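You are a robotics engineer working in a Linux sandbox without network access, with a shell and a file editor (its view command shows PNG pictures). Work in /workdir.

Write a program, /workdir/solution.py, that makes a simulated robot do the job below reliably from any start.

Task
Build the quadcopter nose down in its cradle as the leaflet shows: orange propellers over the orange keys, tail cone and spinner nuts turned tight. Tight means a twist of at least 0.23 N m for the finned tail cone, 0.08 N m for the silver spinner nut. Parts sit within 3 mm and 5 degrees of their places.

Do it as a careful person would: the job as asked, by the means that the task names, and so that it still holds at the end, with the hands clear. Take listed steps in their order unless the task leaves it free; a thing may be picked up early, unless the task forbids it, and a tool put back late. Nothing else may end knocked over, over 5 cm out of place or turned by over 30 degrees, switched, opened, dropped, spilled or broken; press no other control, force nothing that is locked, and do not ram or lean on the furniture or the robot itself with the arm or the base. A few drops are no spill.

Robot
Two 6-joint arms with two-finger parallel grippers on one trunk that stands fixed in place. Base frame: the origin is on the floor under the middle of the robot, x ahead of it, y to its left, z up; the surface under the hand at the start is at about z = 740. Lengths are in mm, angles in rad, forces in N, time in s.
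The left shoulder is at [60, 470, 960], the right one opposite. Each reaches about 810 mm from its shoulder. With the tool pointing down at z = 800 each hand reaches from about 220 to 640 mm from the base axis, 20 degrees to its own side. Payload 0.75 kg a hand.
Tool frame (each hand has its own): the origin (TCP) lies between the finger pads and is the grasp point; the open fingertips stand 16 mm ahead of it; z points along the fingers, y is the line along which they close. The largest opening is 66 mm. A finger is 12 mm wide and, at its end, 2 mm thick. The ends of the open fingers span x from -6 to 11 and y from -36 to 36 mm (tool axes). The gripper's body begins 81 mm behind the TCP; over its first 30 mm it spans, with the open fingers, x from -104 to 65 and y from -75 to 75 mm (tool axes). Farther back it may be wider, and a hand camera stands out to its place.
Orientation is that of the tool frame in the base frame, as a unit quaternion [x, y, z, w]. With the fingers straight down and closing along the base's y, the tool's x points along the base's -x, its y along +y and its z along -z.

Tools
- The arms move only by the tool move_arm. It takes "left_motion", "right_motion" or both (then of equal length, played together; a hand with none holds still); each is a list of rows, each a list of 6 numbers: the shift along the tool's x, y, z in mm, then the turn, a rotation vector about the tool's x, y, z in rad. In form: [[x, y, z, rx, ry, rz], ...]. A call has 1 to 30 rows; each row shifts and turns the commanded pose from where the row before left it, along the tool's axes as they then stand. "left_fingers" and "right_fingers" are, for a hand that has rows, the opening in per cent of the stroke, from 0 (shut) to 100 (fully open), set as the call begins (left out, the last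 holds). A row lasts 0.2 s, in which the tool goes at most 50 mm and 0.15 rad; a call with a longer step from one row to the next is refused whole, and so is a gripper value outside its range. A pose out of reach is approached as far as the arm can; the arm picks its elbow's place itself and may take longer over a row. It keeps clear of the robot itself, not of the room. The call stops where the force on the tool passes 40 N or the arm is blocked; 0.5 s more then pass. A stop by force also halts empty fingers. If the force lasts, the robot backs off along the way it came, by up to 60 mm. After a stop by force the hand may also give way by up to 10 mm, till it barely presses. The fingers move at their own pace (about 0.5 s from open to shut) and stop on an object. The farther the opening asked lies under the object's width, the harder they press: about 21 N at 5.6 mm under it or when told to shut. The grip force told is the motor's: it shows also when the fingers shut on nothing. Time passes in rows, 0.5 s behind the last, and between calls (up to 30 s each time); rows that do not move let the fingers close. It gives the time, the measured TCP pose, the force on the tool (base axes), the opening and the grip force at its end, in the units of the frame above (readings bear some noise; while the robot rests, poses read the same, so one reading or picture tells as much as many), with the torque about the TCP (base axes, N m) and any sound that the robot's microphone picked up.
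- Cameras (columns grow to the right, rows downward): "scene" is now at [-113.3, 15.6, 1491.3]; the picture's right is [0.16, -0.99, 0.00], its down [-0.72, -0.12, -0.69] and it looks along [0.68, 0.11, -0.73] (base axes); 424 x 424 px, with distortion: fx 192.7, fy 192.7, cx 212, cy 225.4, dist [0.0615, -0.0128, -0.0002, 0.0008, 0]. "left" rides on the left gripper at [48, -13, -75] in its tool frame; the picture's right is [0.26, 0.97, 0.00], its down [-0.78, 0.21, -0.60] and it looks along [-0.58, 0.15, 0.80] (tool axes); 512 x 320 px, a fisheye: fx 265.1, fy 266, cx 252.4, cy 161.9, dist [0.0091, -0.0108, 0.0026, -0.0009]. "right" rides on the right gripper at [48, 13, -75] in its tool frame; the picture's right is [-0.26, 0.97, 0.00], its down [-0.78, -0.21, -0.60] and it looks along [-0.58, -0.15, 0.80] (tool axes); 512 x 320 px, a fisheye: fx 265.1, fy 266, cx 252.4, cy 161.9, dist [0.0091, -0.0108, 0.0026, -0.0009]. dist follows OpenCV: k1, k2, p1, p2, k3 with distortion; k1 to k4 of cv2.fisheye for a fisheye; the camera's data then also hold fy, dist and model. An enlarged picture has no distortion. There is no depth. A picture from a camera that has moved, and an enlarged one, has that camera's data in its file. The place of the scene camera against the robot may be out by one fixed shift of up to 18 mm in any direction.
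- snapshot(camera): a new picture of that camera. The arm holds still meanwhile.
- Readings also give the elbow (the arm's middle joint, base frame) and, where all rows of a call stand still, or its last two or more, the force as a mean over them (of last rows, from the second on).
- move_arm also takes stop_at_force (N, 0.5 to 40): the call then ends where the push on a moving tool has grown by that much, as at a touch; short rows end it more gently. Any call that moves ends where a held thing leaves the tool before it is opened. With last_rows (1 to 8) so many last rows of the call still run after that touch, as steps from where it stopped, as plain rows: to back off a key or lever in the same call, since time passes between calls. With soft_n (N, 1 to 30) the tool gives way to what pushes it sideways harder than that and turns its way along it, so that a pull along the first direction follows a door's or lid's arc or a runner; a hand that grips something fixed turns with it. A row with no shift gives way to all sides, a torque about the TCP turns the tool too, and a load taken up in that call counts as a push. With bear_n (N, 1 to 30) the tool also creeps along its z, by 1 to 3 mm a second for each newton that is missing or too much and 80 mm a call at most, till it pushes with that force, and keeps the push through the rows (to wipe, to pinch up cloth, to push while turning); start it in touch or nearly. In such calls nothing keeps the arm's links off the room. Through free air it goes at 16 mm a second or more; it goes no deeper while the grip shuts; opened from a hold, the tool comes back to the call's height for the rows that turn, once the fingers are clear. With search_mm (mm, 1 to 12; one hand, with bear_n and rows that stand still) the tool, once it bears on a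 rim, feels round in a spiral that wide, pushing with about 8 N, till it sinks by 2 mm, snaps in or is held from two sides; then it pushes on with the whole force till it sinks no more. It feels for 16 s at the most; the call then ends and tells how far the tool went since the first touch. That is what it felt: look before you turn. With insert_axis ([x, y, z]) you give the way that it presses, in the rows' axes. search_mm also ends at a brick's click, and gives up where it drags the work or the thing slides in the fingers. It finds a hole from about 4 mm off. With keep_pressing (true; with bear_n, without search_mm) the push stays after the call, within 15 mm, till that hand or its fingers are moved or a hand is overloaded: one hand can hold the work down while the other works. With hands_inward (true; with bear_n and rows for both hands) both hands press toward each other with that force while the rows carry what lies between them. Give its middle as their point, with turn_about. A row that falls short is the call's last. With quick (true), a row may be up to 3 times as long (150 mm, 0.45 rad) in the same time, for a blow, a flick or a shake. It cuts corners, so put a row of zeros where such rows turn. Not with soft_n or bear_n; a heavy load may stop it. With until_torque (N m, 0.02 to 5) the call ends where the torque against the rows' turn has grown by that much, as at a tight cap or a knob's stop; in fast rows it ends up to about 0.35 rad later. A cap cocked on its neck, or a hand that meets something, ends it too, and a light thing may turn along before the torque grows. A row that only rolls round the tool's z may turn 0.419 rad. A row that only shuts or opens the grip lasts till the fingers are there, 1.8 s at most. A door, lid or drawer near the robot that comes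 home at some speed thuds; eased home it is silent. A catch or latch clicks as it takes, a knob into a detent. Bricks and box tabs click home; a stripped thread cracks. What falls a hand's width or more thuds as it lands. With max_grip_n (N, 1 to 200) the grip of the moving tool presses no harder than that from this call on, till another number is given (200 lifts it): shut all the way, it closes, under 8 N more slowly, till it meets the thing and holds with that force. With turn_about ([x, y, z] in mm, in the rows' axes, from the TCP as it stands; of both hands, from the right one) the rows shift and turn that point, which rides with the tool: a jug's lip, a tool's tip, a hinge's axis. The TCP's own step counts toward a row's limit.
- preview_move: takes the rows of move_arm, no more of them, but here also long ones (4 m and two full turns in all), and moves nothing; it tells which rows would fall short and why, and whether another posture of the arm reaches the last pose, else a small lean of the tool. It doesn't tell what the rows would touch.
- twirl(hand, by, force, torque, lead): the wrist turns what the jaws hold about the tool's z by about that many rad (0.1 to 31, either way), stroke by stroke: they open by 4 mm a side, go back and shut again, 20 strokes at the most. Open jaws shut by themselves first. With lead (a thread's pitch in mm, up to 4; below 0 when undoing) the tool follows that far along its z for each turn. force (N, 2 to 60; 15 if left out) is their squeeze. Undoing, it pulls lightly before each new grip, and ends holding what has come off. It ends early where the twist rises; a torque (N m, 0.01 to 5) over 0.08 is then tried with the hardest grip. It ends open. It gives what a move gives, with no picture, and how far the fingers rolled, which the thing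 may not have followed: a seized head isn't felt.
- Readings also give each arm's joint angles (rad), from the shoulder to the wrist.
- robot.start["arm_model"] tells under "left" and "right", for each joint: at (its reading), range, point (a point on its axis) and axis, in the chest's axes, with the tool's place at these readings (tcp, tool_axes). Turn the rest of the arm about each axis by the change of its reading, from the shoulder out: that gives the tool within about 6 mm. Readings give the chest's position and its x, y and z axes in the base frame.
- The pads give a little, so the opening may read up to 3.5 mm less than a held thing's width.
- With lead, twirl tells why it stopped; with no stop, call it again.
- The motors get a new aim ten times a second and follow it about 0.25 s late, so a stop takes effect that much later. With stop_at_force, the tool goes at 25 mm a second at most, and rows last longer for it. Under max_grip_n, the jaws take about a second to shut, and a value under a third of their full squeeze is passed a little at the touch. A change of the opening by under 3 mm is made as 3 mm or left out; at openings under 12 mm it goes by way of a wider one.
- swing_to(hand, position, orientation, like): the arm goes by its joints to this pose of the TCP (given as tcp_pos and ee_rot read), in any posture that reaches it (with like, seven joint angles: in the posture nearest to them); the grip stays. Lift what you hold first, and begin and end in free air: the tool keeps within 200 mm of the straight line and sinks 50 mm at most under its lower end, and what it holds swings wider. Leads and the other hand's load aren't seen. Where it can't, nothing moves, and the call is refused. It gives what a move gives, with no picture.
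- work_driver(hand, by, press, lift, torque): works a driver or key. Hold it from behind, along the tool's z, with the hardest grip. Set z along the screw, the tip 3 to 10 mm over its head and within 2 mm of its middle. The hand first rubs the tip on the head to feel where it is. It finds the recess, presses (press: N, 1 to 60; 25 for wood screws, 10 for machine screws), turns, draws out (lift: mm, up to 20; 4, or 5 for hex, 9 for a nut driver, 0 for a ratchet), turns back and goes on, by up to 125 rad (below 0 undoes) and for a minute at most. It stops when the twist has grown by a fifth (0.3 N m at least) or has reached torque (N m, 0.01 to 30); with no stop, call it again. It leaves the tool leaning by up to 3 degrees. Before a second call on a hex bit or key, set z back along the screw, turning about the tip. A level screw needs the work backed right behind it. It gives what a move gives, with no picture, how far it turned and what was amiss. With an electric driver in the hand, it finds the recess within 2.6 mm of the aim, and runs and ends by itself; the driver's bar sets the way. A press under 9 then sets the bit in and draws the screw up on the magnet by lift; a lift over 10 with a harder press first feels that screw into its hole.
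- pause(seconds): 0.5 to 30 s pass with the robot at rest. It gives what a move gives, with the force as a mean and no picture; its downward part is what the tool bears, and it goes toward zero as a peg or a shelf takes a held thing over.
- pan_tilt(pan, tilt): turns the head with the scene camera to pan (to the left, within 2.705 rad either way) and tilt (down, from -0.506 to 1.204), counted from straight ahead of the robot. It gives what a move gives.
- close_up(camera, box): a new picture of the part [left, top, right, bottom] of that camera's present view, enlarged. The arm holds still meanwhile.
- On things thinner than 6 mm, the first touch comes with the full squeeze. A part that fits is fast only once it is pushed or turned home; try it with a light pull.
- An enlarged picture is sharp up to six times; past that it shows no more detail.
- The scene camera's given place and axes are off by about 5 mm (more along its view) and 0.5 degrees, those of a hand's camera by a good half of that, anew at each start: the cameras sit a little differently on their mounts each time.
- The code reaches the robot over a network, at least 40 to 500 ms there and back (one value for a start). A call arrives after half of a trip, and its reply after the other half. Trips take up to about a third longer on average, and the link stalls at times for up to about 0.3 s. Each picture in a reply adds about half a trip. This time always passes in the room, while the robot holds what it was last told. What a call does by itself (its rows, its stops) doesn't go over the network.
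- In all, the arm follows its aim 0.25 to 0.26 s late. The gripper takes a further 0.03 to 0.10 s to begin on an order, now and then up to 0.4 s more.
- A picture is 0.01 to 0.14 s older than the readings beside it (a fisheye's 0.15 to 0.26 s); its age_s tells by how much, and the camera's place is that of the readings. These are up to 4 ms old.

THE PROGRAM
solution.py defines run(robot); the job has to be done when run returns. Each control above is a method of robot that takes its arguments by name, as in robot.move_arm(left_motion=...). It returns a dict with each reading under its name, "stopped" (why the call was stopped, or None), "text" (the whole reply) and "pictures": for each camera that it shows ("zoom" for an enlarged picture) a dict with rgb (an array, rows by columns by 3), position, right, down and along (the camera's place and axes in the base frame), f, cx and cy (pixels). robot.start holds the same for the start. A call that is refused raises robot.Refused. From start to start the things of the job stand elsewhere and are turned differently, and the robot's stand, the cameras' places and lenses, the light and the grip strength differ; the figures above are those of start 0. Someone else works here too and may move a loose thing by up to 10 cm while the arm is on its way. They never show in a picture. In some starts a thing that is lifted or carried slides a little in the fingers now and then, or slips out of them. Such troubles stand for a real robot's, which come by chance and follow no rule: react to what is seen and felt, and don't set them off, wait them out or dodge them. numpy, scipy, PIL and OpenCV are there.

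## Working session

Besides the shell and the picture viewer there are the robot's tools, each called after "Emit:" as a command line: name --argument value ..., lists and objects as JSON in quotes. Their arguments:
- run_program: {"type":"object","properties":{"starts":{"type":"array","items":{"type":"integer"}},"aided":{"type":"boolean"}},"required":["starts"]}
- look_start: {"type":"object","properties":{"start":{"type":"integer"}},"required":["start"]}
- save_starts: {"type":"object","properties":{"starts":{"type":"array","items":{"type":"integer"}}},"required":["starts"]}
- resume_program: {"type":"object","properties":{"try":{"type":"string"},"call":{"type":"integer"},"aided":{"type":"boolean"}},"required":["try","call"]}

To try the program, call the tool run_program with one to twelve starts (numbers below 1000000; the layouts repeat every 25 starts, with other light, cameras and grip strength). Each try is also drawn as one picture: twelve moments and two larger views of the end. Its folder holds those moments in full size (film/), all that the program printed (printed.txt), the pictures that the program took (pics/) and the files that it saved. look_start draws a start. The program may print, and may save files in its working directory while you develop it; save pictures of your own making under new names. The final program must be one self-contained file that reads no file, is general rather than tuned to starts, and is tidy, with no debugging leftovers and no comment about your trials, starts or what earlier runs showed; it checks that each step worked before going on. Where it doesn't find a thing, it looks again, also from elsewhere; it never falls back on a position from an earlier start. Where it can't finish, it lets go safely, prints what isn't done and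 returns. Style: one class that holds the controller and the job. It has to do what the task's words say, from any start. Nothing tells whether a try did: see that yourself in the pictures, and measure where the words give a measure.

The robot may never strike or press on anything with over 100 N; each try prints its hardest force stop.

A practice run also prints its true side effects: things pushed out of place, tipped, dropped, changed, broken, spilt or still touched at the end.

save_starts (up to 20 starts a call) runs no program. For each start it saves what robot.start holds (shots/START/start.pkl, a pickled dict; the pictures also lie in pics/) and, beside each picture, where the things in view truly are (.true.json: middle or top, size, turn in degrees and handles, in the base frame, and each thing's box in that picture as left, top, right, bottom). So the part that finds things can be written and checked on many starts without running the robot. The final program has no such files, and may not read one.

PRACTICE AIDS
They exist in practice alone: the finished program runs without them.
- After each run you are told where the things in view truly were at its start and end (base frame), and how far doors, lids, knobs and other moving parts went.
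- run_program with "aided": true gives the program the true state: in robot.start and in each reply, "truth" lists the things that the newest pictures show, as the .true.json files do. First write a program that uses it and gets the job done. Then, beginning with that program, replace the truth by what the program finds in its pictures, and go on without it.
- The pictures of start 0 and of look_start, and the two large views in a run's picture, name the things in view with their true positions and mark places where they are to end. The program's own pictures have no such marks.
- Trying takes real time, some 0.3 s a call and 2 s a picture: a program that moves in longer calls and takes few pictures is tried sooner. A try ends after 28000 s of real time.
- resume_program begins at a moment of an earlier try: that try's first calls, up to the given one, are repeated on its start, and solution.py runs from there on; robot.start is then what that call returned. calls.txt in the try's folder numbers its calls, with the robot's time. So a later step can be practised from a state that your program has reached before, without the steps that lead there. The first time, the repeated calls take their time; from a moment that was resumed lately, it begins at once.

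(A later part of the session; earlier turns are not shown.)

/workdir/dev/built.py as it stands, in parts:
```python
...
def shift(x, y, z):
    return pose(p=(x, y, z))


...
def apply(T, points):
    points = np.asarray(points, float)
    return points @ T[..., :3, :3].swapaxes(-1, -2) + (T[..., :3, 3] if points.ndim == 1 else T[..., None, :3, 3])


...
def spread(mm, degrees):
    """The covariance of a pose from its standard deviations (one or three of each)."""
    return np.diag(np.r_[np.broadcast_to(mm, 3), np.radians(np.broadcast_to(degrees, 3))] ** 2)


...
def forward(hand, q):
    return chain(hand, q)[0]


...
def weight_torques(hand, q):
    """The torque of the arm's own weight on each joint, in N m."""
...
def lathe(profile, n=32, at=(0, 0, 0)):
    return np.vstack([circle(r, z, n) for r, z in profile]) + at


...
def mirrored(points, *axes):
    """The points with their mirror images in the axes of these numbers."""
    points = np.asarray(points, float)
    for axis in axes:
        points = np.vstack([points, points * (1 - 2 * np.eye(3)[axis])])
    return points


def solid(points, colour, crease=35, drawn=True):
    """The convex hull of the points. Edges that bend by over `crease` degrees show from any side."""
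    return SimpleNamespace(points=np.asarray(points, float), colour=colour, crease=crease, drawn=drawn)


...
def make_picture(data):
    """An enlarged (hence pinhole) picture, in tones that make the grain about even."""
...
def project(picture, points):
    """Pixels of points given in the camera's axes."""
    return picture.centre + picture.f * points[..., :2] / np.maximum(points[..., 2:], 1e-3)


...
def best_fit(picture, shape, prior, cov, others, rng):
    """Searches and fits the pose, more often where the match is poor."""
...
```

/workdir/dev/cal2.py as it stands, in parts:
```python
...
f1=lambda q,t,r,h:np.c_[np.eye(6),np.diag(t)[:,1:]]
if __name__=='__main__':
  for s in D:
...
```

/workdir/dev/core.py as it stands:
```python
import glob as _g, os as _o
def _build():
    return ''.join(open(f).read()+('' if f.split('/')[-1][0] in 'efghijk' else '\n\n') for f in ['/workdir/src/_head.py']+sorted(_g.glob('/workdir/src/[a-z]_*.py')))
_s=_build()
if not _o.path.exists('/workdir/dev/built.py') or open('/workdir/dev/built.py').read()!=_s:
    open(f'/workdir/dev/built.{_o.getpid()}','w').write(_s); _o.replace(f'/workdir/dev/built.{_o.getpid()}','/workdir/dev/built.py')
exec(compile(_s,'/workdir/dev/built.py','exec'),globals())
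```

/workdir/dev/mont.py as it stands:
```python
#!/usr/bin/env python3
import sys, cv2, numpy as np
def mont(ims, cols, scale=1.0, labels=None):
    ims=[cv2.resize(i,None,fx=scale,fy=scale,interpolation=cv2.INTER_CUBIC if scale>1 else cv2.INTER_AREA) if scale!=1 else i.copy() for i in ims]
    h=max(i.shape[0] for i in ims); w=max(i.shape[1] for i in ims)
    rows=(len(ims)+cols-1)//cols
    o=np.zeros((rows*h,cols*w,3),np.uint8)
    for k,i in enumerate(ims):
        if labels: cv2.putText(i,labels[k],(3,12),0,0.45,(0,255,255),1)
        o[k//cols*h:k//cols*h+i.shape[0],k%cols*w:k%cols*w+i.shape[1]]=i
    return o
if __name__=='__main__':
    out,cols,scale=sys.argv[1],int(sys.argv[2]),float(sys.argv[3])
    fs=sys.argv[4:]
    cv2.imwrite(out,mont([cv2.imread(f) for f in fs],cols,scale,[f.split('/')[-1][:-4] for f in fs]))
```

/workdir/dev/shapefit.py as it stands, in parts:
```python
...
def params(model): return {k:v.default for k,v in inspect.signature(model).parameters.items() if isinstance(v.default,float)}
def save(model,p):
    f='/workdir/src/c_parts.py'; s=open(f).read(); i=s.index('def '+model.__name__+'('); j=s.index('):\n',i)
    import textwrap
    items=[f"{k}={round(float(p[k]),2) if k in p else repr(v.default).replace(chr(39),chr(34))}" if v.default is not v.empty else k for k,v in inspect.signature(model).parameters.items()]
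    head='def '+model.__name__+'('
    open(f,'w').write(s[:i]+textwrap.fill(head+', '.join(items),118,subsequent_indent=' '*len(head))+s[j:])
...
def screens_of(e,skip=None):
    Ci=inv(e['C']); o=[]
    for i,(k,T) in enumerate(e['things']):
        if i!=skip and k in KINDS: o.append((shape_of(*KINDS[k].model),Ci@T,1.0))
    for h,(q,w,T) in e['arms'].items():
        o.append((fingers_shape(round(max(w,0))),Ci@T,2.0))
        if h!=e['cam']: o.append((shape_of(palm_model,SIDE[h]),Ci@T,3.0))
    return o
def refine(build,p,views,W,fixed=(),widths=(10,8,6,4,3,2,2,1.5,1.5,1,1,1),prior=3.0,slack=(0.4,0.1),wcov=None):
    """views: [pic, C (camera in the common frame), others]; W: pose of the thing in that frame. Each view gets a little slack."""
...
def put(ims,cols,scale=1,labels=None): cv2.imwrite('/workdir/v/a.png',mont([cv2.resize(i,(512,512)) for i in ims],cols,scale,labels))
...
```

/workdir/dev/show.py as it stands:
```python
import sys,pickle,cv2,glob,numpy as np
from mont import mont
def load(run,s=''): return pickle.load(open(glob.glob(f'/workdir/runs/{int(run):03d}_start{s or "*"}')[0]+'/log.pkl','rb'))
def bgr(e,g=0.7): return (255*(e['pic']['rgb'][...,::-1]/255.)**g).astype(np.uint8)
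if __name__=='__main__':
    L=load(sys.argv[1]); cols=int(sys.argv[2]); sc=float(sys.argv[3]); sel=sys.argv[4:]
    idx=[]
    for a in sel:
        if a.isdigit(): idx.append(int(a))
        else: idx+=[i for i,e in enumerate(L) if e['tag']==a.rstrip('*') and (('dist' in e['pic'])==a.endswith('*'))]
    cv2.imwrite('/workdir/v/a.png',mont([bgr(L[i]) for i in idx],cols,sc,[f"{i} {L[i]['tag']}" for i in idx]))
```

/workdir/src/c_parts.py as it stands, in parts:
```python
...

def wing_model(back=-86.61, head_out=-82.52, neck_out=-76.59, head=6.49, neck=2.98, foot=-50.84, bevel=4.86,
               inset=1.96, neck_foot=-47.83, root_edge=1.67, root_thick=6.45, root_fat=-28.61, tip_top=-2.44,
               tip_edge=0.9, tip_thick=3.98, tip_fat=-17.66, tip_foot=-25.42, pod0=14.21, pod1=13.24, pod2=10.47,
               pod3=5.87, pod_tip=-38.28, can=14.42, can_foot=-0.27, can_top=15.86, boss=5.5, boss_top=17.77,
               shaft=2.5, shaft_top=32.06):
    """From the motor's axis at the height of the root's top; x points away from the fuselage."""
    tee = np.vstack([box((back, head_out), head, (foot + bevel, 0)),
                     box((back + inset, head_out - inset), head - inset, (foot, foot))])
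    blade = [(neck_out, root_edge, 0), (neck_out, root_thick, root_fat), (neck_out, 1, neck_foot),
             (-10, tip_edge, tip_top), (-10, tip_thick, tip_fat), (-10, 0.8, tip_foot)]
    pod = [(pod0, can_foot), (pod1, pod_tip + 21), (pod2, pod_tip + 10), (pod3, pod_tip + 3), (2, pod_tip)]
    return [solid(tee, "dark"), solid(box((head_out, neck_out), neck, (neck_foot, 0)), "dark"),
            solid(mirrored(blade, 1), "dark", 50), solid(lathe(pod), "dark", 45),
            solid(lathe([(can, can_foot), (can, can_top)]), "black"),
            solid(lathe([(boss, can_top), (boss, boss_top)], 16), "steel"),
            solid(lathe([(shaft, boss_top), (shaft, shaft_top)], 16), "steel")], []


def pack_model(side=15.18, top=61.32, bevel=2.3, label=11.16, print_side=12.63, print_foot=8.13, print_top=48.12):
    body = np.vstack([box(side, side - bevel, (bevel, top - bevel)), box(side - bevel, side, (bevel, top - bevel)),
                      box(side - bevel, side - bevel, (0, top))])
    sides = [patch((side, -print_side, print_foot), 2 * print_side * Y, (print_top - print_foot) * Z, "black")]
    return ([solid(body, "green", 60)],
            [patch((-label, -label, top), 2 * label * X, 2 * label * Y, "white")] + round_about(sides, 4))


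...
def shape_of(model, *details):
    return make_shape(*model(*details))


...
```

View /workdir/v/a.png

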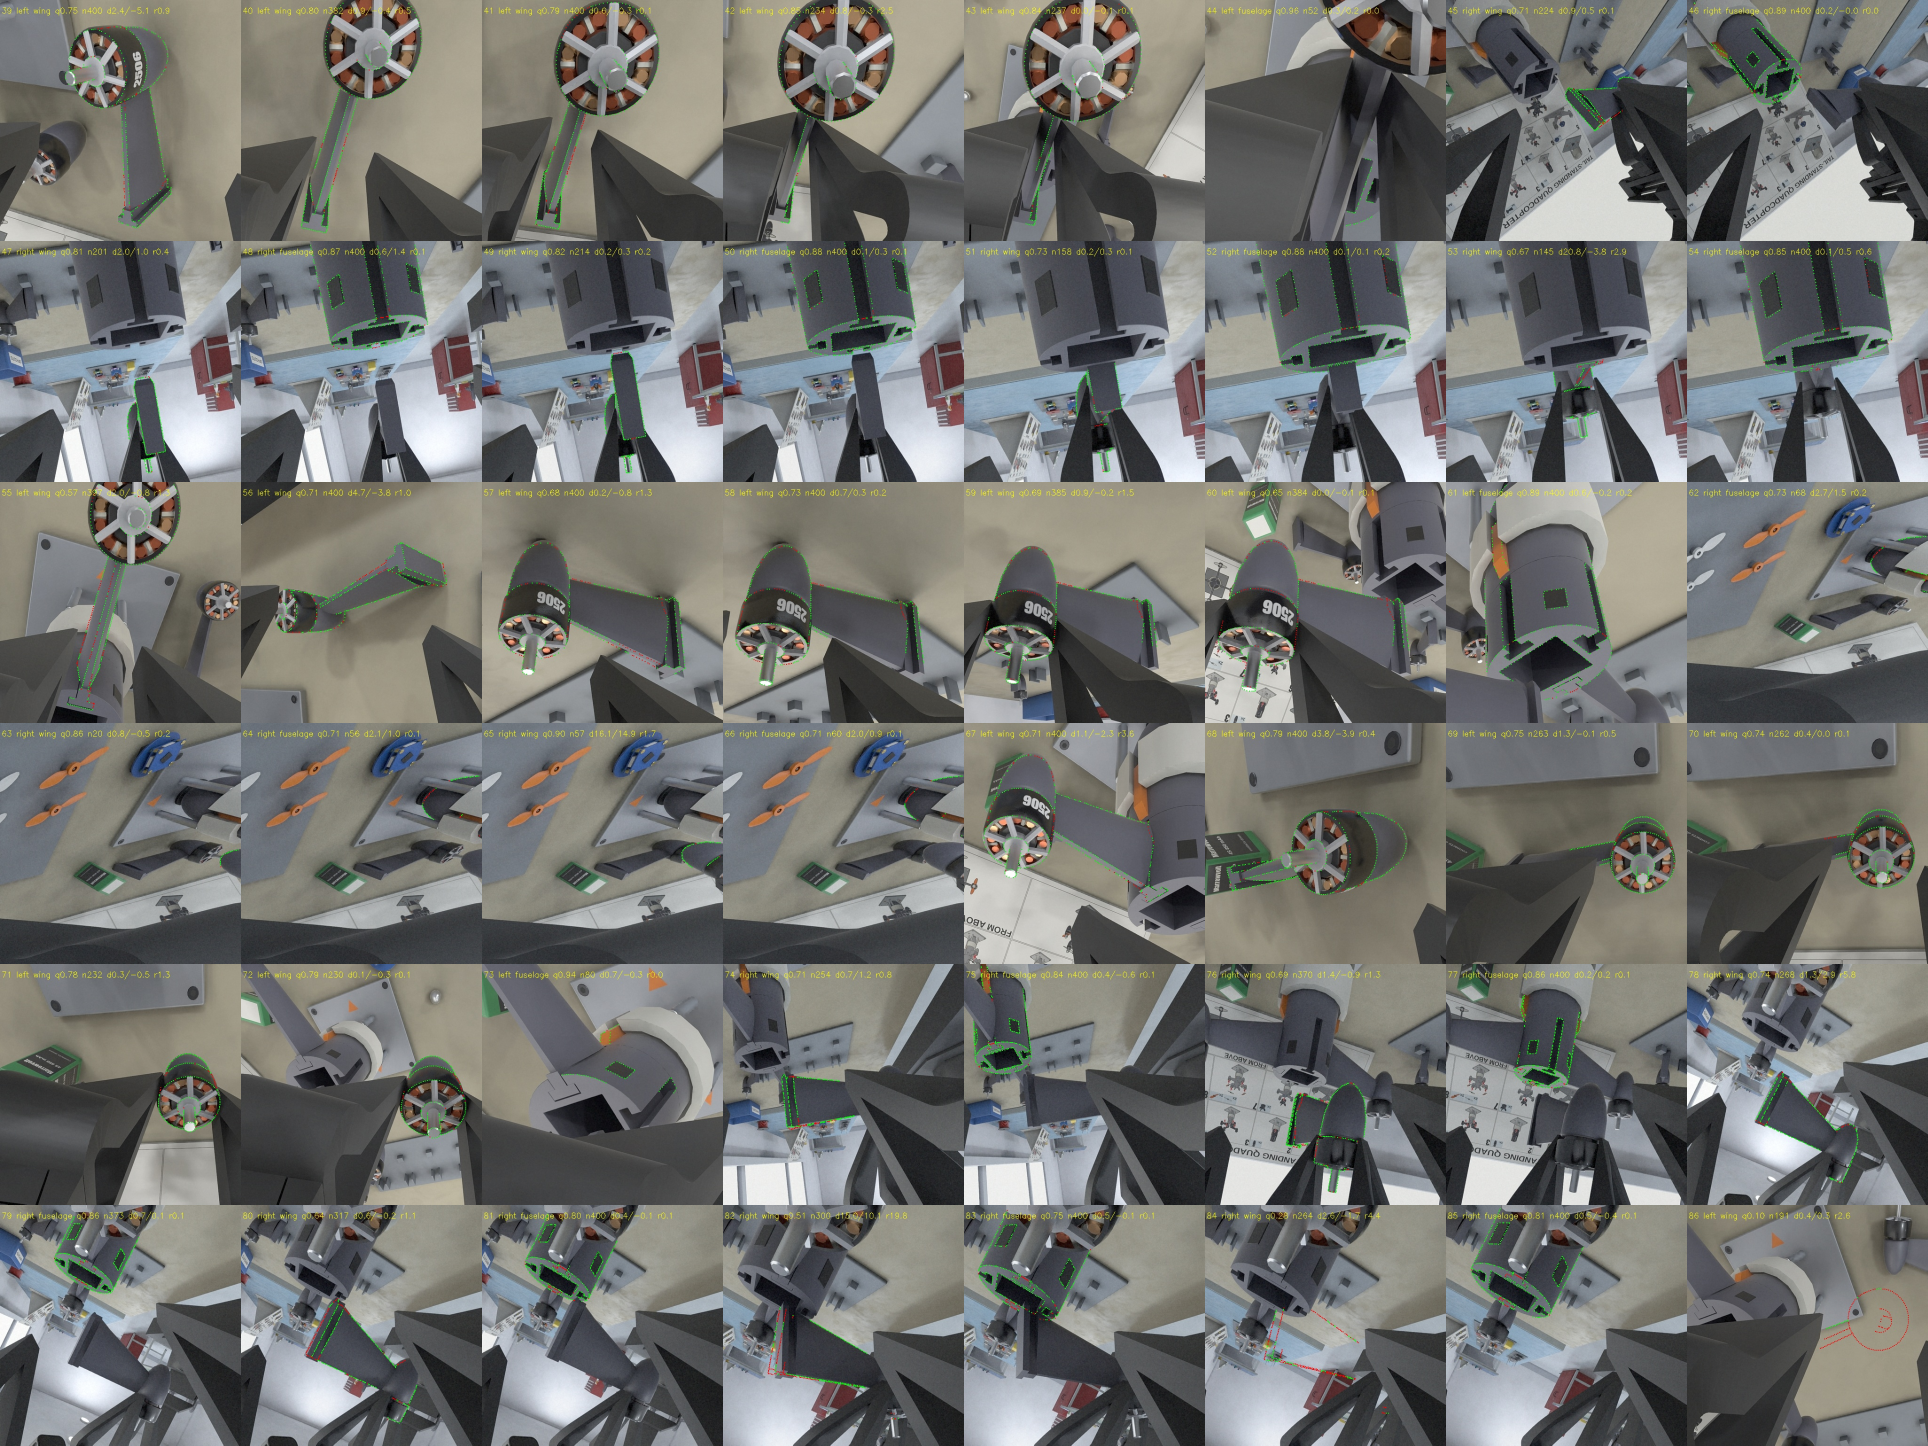

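```bash
cd /workdir/dev; python - <<'E'
from show import *
L=load(17); print(len(L))
L2=load(12); W=[e for e in L2 if e['tag']=='wing']
ims=[bgr(e,0.5) for e in W[:6]]+[bgr(L[i],0.5) for i in (1,12,14,15,16,22)]
cv2.imwrite('/workdir/v/a.png',mont(ims,4,0.95))
E
```

```text
47
```

View /workdir/v/a.png

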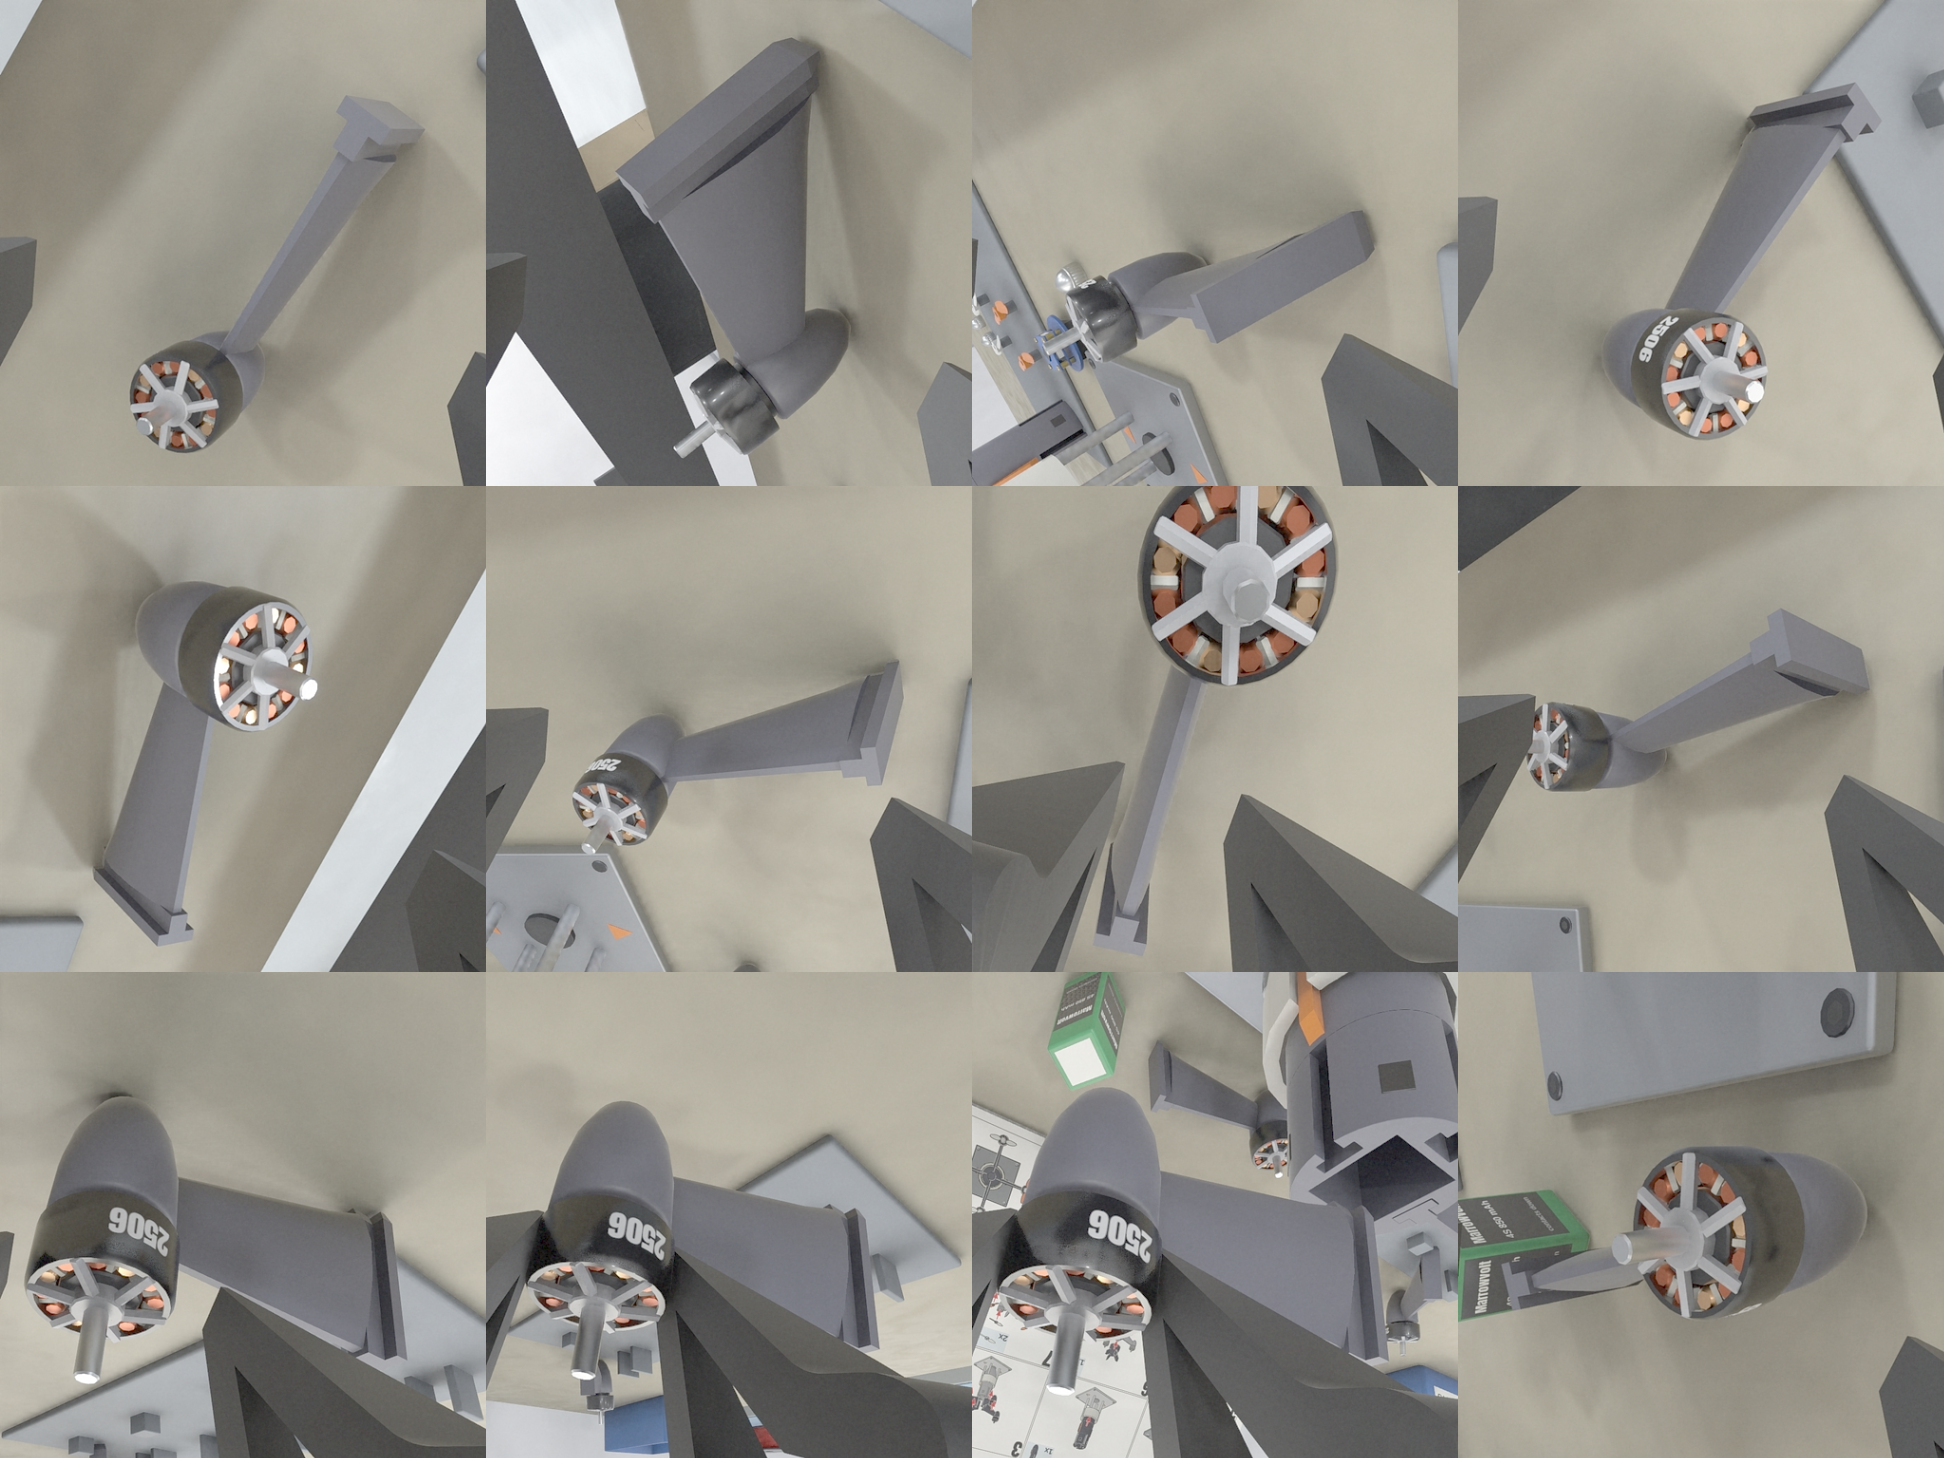

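```bash
cd /workdir; python - <<'E'
f='src/c_parts.py'; s=open(f).read()
i=s.index('def wing_model'); j=s.index('def pack_model')
s=s[:i]+'''def wing_model(back=-86.6, head_out=-82.5, neck_out=-76.6, head=6.5, neck=3.0, foot=-50.5, bevel=4.9, inset=2.0,
               neck_foot=-50.0, neck_inset=1.0, root_top=-2.0, root_thick=6.0, root_foot=-48.0, tip_top=-3.5,
               tip_thick=4.0, tip_foot=-26.0, edge=0.3, fat1=0.75, fat2=1.0, fat3=0.85, fat4=0.45, pod0=14.2, pod1=13.2,
               pod2=10.5, pod3=5.9, pod_top=-3.0, pod_tip=-38.3, can=14.42, can_foot=-0.3, can_top=15.86, boss=5.5,
               boss_top=17.77, shaft=2.5, shaft_top=32.06):
    """From the motor's axis at the height of the root's top; x points away from the fuselage."""
    tee = np.vstack([box((back, head_out), head, (foot + bevel, 0)),
                     box((back + inset / 2, head_out - inset / 2), head - inset, (foot, foot))])
    stem = np.vstack([box((head_out, neck_out), neck, (foot + bevel, 0)),
                      box((head_out, neck_out), neck - neck_inset, (neck_foot, neck_foot))])
    blade = [(x, thick * fat, top + chord * (bottom - top))
             for x, thick, top, bottom in ((neck_out, root_thick, root_top, root_foot), (-8, tip_thick, tip_top, tip_foot))
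             for chord, fat in ((0, edge), (0.35, fat1), (0.68, fat2), (0.88, fat3), (0.975, fat4), (1, 0.1))]
    pod = [(pod0, pod_top), (pod1, pod_tip + 21), (pod2, pod_tip + 10), (pod3, pod_tip + 3), (2, pod_tip)]
    return [solid(tee, "dark"), solid(stem, "dark"), solid(mirrored(blade, 1), "dark", 60), solid(lathe(pod), "dark", 45),
            solid(lathe([(can, can_foot), (can, can_top)]), "black"),
            solid(lathe([(boss, can_top), (boss, boss_top)], 16), "steel"),
            solid(lathe([(shaft, boss_top), (shaft, shaft_top - 0.6), (shaft - 0.6, shaft_top)], 16), "steel", 50)], []


'''+s[j:]
open(f,'w').write(s)
E
cd dev; export OPENBLAS_NUM_THREADS=1; cat > t11.py <<'E'
from shapefit import *
def collect(kind,runs,minq=.6,pad=spread(3,3),minn=150):
    V=[]; sh=shape_of(*KINDS[kind].model)
    for r in runs:
        for e in load(r):
            if e['cam']=='scene': continue
            p=make_picture(e['pic']); off=shift(11.5,3.5,.4) if r==12 else np.eye(4)
            e['things']=[(k,off@T) for k,T in e['things']]
            for i,(k,T) in enumerate(e['things']):
                c=apply(inv(e['C'])@T,sh.middle)
                if k==kind and 40<c[2]<260 and np.abs(project(p,c)-p.size/2).max()<150:
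                    o=screens_of(e,i); f=best_fit(p,sh,inv(e['C'])@T,pad,o,rng)
                    if f and f.quality>minq and f.count>minn: V.append((p,inv(f.pose),o))
    return V
if __name__=='__main__':
    V=collect('wing',(12,17),.66,minn=250); print(len(V))
    P=params(wing_model)
    W,ims=refine(wing_model,P,V,np.eye(4),widths=(6,5,4,3,2,2,1.5,1,1,1),slack=(3,2),wcov=spread(.1,.05),fixed=('back','can','fat2'))
    save(wing_model,P); put(ims[:24],6,0.62)
E
python t11.py
```

```text
20
head_out=-82.56 neck_out=-76.37 head=6.46 neck=3.04 foot=-50.41 bevel=4.70 inset=2.22 neck_foot=-49.67 neck_inset=1.35 root_top=-1.78 root_thick=5.80 root_foot=-47.55 tip_top=-1.92 tip_thick=3.90 tip_foot=-23.83 edge=0.25 fat1=0.80 fat3=0.73 fat4=0.29 pod0=13.83 pod1=13.33 pod2=10.63 pod3=6.72 pod_top=-1.70 pod_tip=-37.77 can_foot=-0.24 can_top=15.47 boss=5.56 boss_top=17.33 shaft=2.51 shaft_top=32.02
Q [0.8  0.76 0.76 0.83 0.84 0.82 0.76 0.8  0.75 0.8  0.71 0.76 0.8  0.68 0.71 0.85 0.79 0.68 0.72 0.8 ] W [-0. -0. -0.] [ 0. -0.  1.] maxD [1.1  2.18 3.39 2.19 1.45 2.33]
```

View /workdir/v/a.png

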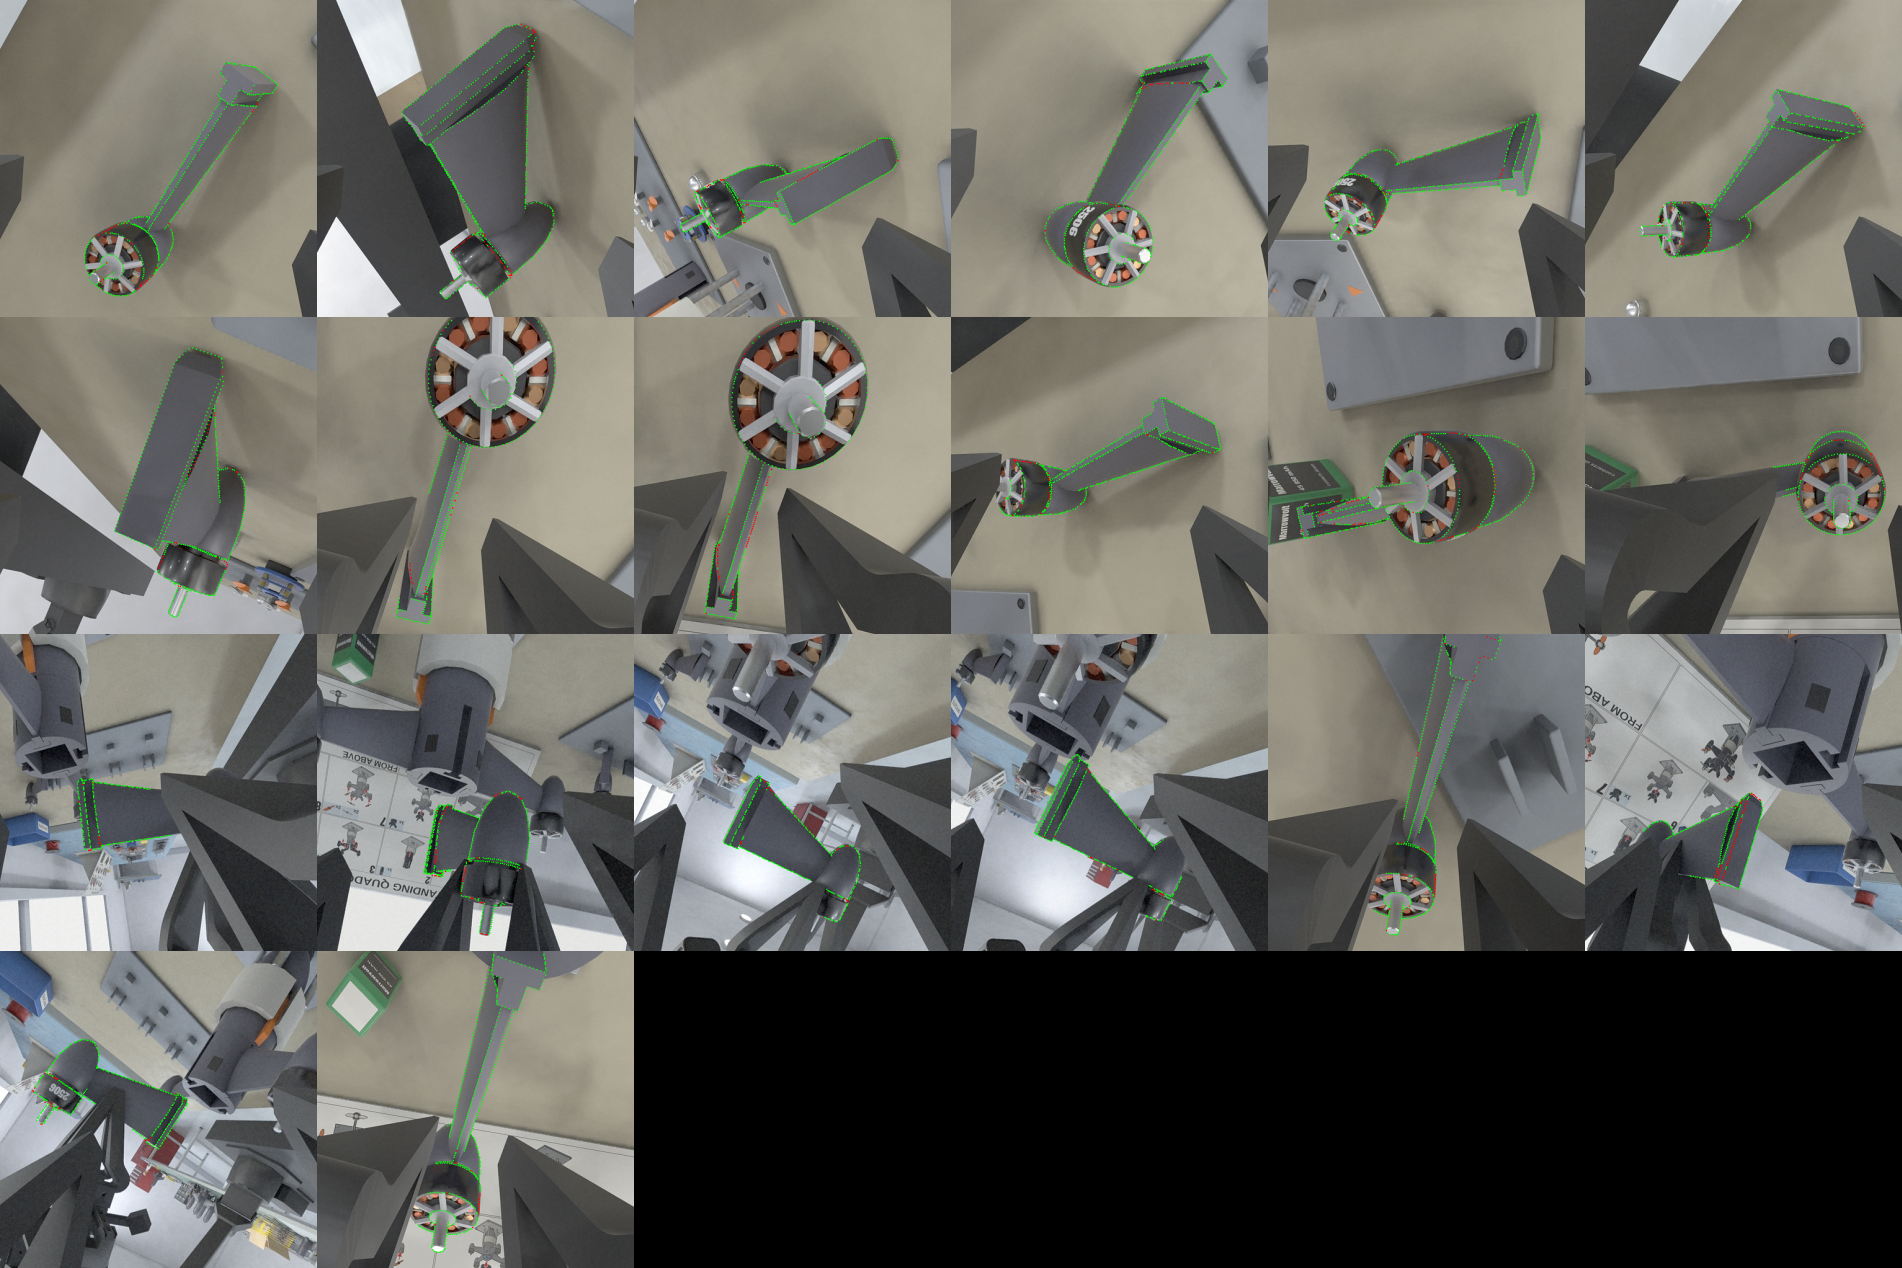

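```bash
cd /workdir/dev; export OPENBLAS_NUM_THREADS=1; python - <<'E'
from harness import *
Mv=pickle.load(open('/workdir/runs/017_start0/moves.pkl','rb'))
for x in Mv[:62]:
    if x['hand']!='left': continue
    h=x['hand']; A,B=forward(h,x['q']),forward(h,x['want'])
    print(x['rows'],'step',(1000*(x['want']-x['q0'])).round(0) if x['rows']<3 else (1000*x['last']).round(0),'err',(1000*(x['q']-x['want'])).round(0),'lead',(1000*(x['cmd']-x['want']+SAG*weight_torques(h,x['want']))).round(0),'xyz',(A-B)[:3,3].round(1))
E
```

```text
13 step [ -3.  24.  -3.  18. -17. -21.] err [ 1. -1. -3. -6.  1.  5.] lead [-5. 13. -3.  5. -3. -6.] xyz [ 0.3 -0.1  0.6]
12 step [  0.  12.   7.  -1. -19.   2.] err [-1. -1.  4. -1. -4.  4.] lead [ 0. 13. 11. -2. -3.  4.] xyz [-0.3  0.8 -0.6]
4 step [ -1.  16.  -3.  -2. -13.   0.] err [ 0.  4. -2.  6.  5.  1.] lead [-5. 13. -2. -1. -1. -3.] xyz [-1.2 -0.4 -1.4]
2 step [ -2.  32.  -5.  -8. -33.   1.] err [-2.  0.  2.  1.  3. -1.] lead [-6. 12. -1. -4. -4.  2.] xyz [-1.1  1.3 -0.8]
1 step [ 2.  0. -0. -1. -7.  1.] err [ 3. -1.  2. -5. -5.  2.] lead [ 7.  1.  3. -4. -5.  3.] xyz [ 0.2 -0.8 -0. ]
6 step [  0. -14.  -6.   2.  20.  -2.] err [ 0.  5.  2. -0.  1.  1.] lead [-0. -9. -2.  8.  1. -9.] xyz [-1.4  0.5 -3.2]
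20 step [ -1.  -2.   0.   7.  13. -28.] err [-2. -2.  6.  6. -2. -7.] lead [ -5. -12.   4.   8.   1. -10.] xyz [-1.   0.5 -0.7]
5 step [  1.   2.   9.  -2. -11.   1.] err [ -2.   8. -13.   1.   5.  -4.] lead [ 5. 11.  7. -2. -3.  3.] xyz [ 2.5 -0.4  0.1]
1 step [ 2.  0.  0. -0.  9.  1.] err [0. 1. 2. 1. 5. 2.] lead [ 7. -2.  5.  1.  1.  5.] xyz [-1.3  0.5 -0.7]
1 step [-2.  0.  0.  2. -7. -1.] err [ 1.  0.  0.  3. -9. -3.] lead [-4. -3.  5.  5. -5. -6.] xyz [ 0.9 -1.8 -0.2]
1 step [-2.  0.  0. -1.  8. -0.] err [-3.  0. -0. -0. -4. -5.] lead [-5. -3.  5. -3.  1. -1.] xyz [ 1.5  0.7 -0.2]
1 step [ 4. -2.  0. -2.  4.  4.] err [-3.  0.  2.  1. -3. -4.] lead [  7. -12.   5.  -3.   3.   5.] xyz [ 0.8  1.  -0.9]
1 step [2. 0. 0. 2. 0. 3.] err [2. 1. 4. 1. 2. 2.] lead [ 8. -3.  5.  4.  4.  7.] xyz [-1.6 -0.1 -1.2]
1 step [ 0. -5.  0. -4. -5.  2.] err [ 2.  4.  0. -4.  6.  2.] lead [  4. -13.   4.  -4.  -1.   6.] xyz [-1.   0.6 -1.9]
1 step [ 0. -3.  0. -0. -6.  1.] err [-1.  1. -0.  1.  3. -2.] lead [  6. -15.   4.   1.  -4.   5.] xyz [-0.4  0.4 -0.5]
1 step [-0.  0.  0.  1. -3.  0.] err [ 0. -1. -0. -1. -6.  2.] lead [-1. -5.  4.  3. -6.  3.] xyz [ 1.1 -0.5  0.4]
1 step [ 1.  0.  0. -1.  6. -1.] err [ 0. -1.  3.  0. -4. -1.] lead [ 8. -4.  4. -2.  3. -3.] xyz [-0.  -0.2 -0.3]
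2 step [  0.  -0.  20.  -1. -23.   2.] err [ 0. -0.  5. -1. -2. -3.] lead [ 3. -7. 12. -1. -3.  5.] xyz [-0.5  0.6 -1.3]
2 step [ -0.   4.  10.   1. -16.   2.] err [ 0. -3.  3.  1.  3.  0.] lead [ 2.  6. 12.  4. -3.  5.] xyz [-1.2  0.3  0.5]
4 step [-0.  2.  5. -0. -8. -0.] err [ 0. -4. -1.  1.  6.  1.] lead [ 1.  6. 12. -0. -3. -1.] xyz [-0.9  0.   2.1]
5 step [-0.  3.  5. -0. -8. -0.] err [ 0.  0. -6.  1.  8.  2.] lead [ 1.  6. 12. -0. -3. -1.] xyz [-0.2 -0.2  1.5]
4 step [ -0.  -3. -33.  -0.  36.   0.] err [ 2. -3.  7. -0. -4. -2.] lead [ -2. -15.  -4.   1.   5.   3.] xyz [-1.1 -0.2 -0.8]
15 step [-5.  7. 11. 14. -5.  8.] err [-0. -6.  5. -6.  1.  0.] lead [-4.  7. 11.  4. -2.  6.] xyz [-1.6  1.2  1. ]
23 step [ 13.   3.   9. -15.  -9.  40.] err [-2.  1.  1.  6. -2. -6.] lead [ 7. 10.  9. -1. -2.  6.] xyz [-0.8  0.6 -1.1]
4 step [-15.  13.   4. -16. -22.  12.] err [ 1. -2.  7. -7. -1.  8.] lead [-3.  9.  8. -4. -1.  9.] xyz [-0.6  1.4  0. ]
2 step [-29.  41.  -3. -37. -40.  22.] err [ 0.  1. -1.  3.  2.  1.] lead [-4. 10. -9. -1. -0.  5.] xyz [-0.2 -0.1 -0. ]
5 step [  0. -28.  -5.  18.  24. -29.] err [ 0. -7.  3.  9.  7.  3.] lead [  2. -13.  -8.   6.   7.  -3.] xyz [-1.7  1.5  1.4]
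16 step [  7.  10. -14.   7. -16.  -1.] err [  1. -15.   9.   4.  -1.  -1.] lead [  8.  11. -10.   2.  -2.  -4.] xyz [-1.9  0.9  4.9]
6 step [-0.  1. 10. -1. -9.  5.] err [ 1.  4. -9.  3.  6. -7.] lead [-1. 18.  4. -4. -2.  5.] xyz [-0.5 -1.1  0.7]
1 step [-3.  0.  0.  3.  1.  2.] err [ 2. -1.  3. -5. -4.  8.] lead [-5.  4. -2. -1.  2.  8.] xyz [ 0.  -0.4 -0.1]
1 step [-0.  0.  0.  1.  2. -3.] err [-1.  1. -3.  7.  2. -2.] lead [-4.  4. -3.  2.  4. -4.] xyz [-0.4 -0.4 -0.4]
1 step [ 0.  0.  0. -4.  0. -1.] err [ 0. -1.  3. -2. -9.  3.] lead [ 3.  4. -2. -6.  0. -2.] xyz [ 0.9 -0.9  0.1]
1 step [ 1.  0.  0. -0.  7. -1.] err [ 0.  1. -2.  1.  4. -1.] lead [ 7.  4. -3. -4.  5. -4.] xyz [-0.5  0.   0.1]
1 step [-1.  0.  0.  0. -2. -0.] err [-1.  1. -8.  0. -3. -2.] lead [-5.  4. -2. -3. -3. -1.] xyz [ 1.4 -1.4  2. ]
1 step [ 1.  0.  7. -1.  4.  1.] err [-2.  0. -6. -0.  3. -1.] lead [ 7.  4.  9. -5.  3.  4.] xyz [1.  0.3 1.7]
1 step [ 1.  0.  8.  1. -5.  2.] err [ 1. -2. -5.  0.  3. -0.] lead [ 8.  4. 12. -2. -2.  5.] xyz [-0.5 -0.7  2.4]
1 step [-1.  0.  8. -1. -5.  1.] err [ 1.  2.  8. -3. -5.  4.] lead [-5.  4. 14. -5. -4.  5.] xyz [-0.4 -0.2 -3.2]
1 step [ 0. -5.  0. -1. -0. -0.] err [-1.  5.  0.  1. -5.  0.] lead [ 2. -9. -0. -5.  0. -1.] xyz [ 1.  -0.4 -2.7]
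1 step [ 1. -5.  0. -1.  4. -0.] err [-1.  1.  5. -1. -8.  0.] lead [  7. -11.  -0.  -5.   3.  -1.] xyz [ 0.7 -0.4 -1.9]
1 step [ 1.  0. -5. -1.  9.  0.] err [ 1.  3.  2. -2. -0.  0.] lead [  8.   2. -12.  -5.   7.   1.] xyz [-0.2 -0.  -2.2]
1 step [-1. -4.  0.  1. -1.  1.] err [ 3. -0.  4. -5. -5.  3.] lead [ -5. -12.  -2.  -0.   1.   2.] xyz [-0.3 -0.8 -0.6]
2 step [ -3.   1.  14.   5. -11.   6.] err [-1.  1.  6.  2. -3. -4.] lead [-7. 14.  9.  2.  3.  1.] xyz [-0.2  0.5 -2.2]
2 step [  1.  -0.  14.  -4. -14.  14.] err [ 1. -1. 10.  2. -5. -2.] lead [ 6.  1.  9. -3.  3.  1.] xyz [-1.2  0.2 -2.9]
3 step [-0.  1.  7. -2. -8.  6.] err [ 1. -2.  5. -1. -1. -3.] lead [-3. 15.  9. -3.  3.  1.] xyz [-0.5  0.5 -0.5]
4 step [-0.  2.  7. -1. -8.  5.] err [ 0.  4. -6.  1.  8. -8.] lead [-1. 15.  9. -3.  3.  1.] xyz [-0.2  0.2 -0.4]
4 step [ 10.  -8. -18.   1.  28.  -4.] err [ 5. -3. -1.  0.  4.  3.] lead [  7. -12. -13.   2.   7.  -4.] xyz [-2.5 -1.3  1.7]
17 step [-12.   9.   5.  24.   1. -36.] err [-3.  1. -2. -8.  3.  3.] lead [-7. 15.  9.  2.  6. -5.] xyz [ 0.2  2.6 -0.8]
9 step [ 10.  -8.   4. -27. -10.  24.] err [-5.  1.  4.  1.  5. -9.] lead [  5. -11.  10.  -3.   2.   1.] xyz [-0.9  3.  -1.7]
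4 step [  2.  14.  -2.   1. -13.   1.] err [ -0.   1. -10.   5.   7.  -3.] lead [  7.  15. -13.   6.  -1.   5.] xyz [ 1.4 -1.4  2.3]
3 step [  2.  10.   3.  -1. -11.   1.] err [ -0.  -4.   8.   0. -12.   2.] lead [ 7. 14.  9. -3. -4.  7.] xyz [ 0.5 -0.1  0. ]
5 step [  0. -14. -10.  -1.  23.   3.] err [ 0.  1.  4. -6. -2.  4.] lead [  1. -11.  -8.  -4.   4.   6.] xyz [-0.4  1.4 -2. ]
18 step [ 8. -9. 10. -3.  9. 35.] err [  5.   5. -15.  -2.  11.  -5.] lead [  7. -12.   5.  -1.   6.   4.] xyz [-0.2 -2.2  2.4]
9 step [ -2.  -3.  12.   4. -15. -11.] err [ 2.  4. -9.  1. 12. -2.] lead [ -5. -14.  13.   4.  -1.  -5.] xyz [-1.  -0.9  1.1]
1 step [-4.  0.  0.  1. -2. -0.] err [ 1. -0.  1.  1. -0. -1.] lead [-7. -1.  5.  4. -7. -3.] xyz [-0.4 -0.2 -0.1]
1 step [-1.  0.  0.  0. -1.  0.] err [-0.  0. -0.  1. -1. -2.] lead [-7. -1.  5.  2. -6.  3.] xyz [ 0.3 -0.1  0. ]
1 step [-1.  0.  5.  2. -6.  7.] err [ 1. -0.  5. -2. -3.  1.] lead [-7. -1. 17.  3. -6.  7.] xyz [-0.2  0.5 -1.4]
```

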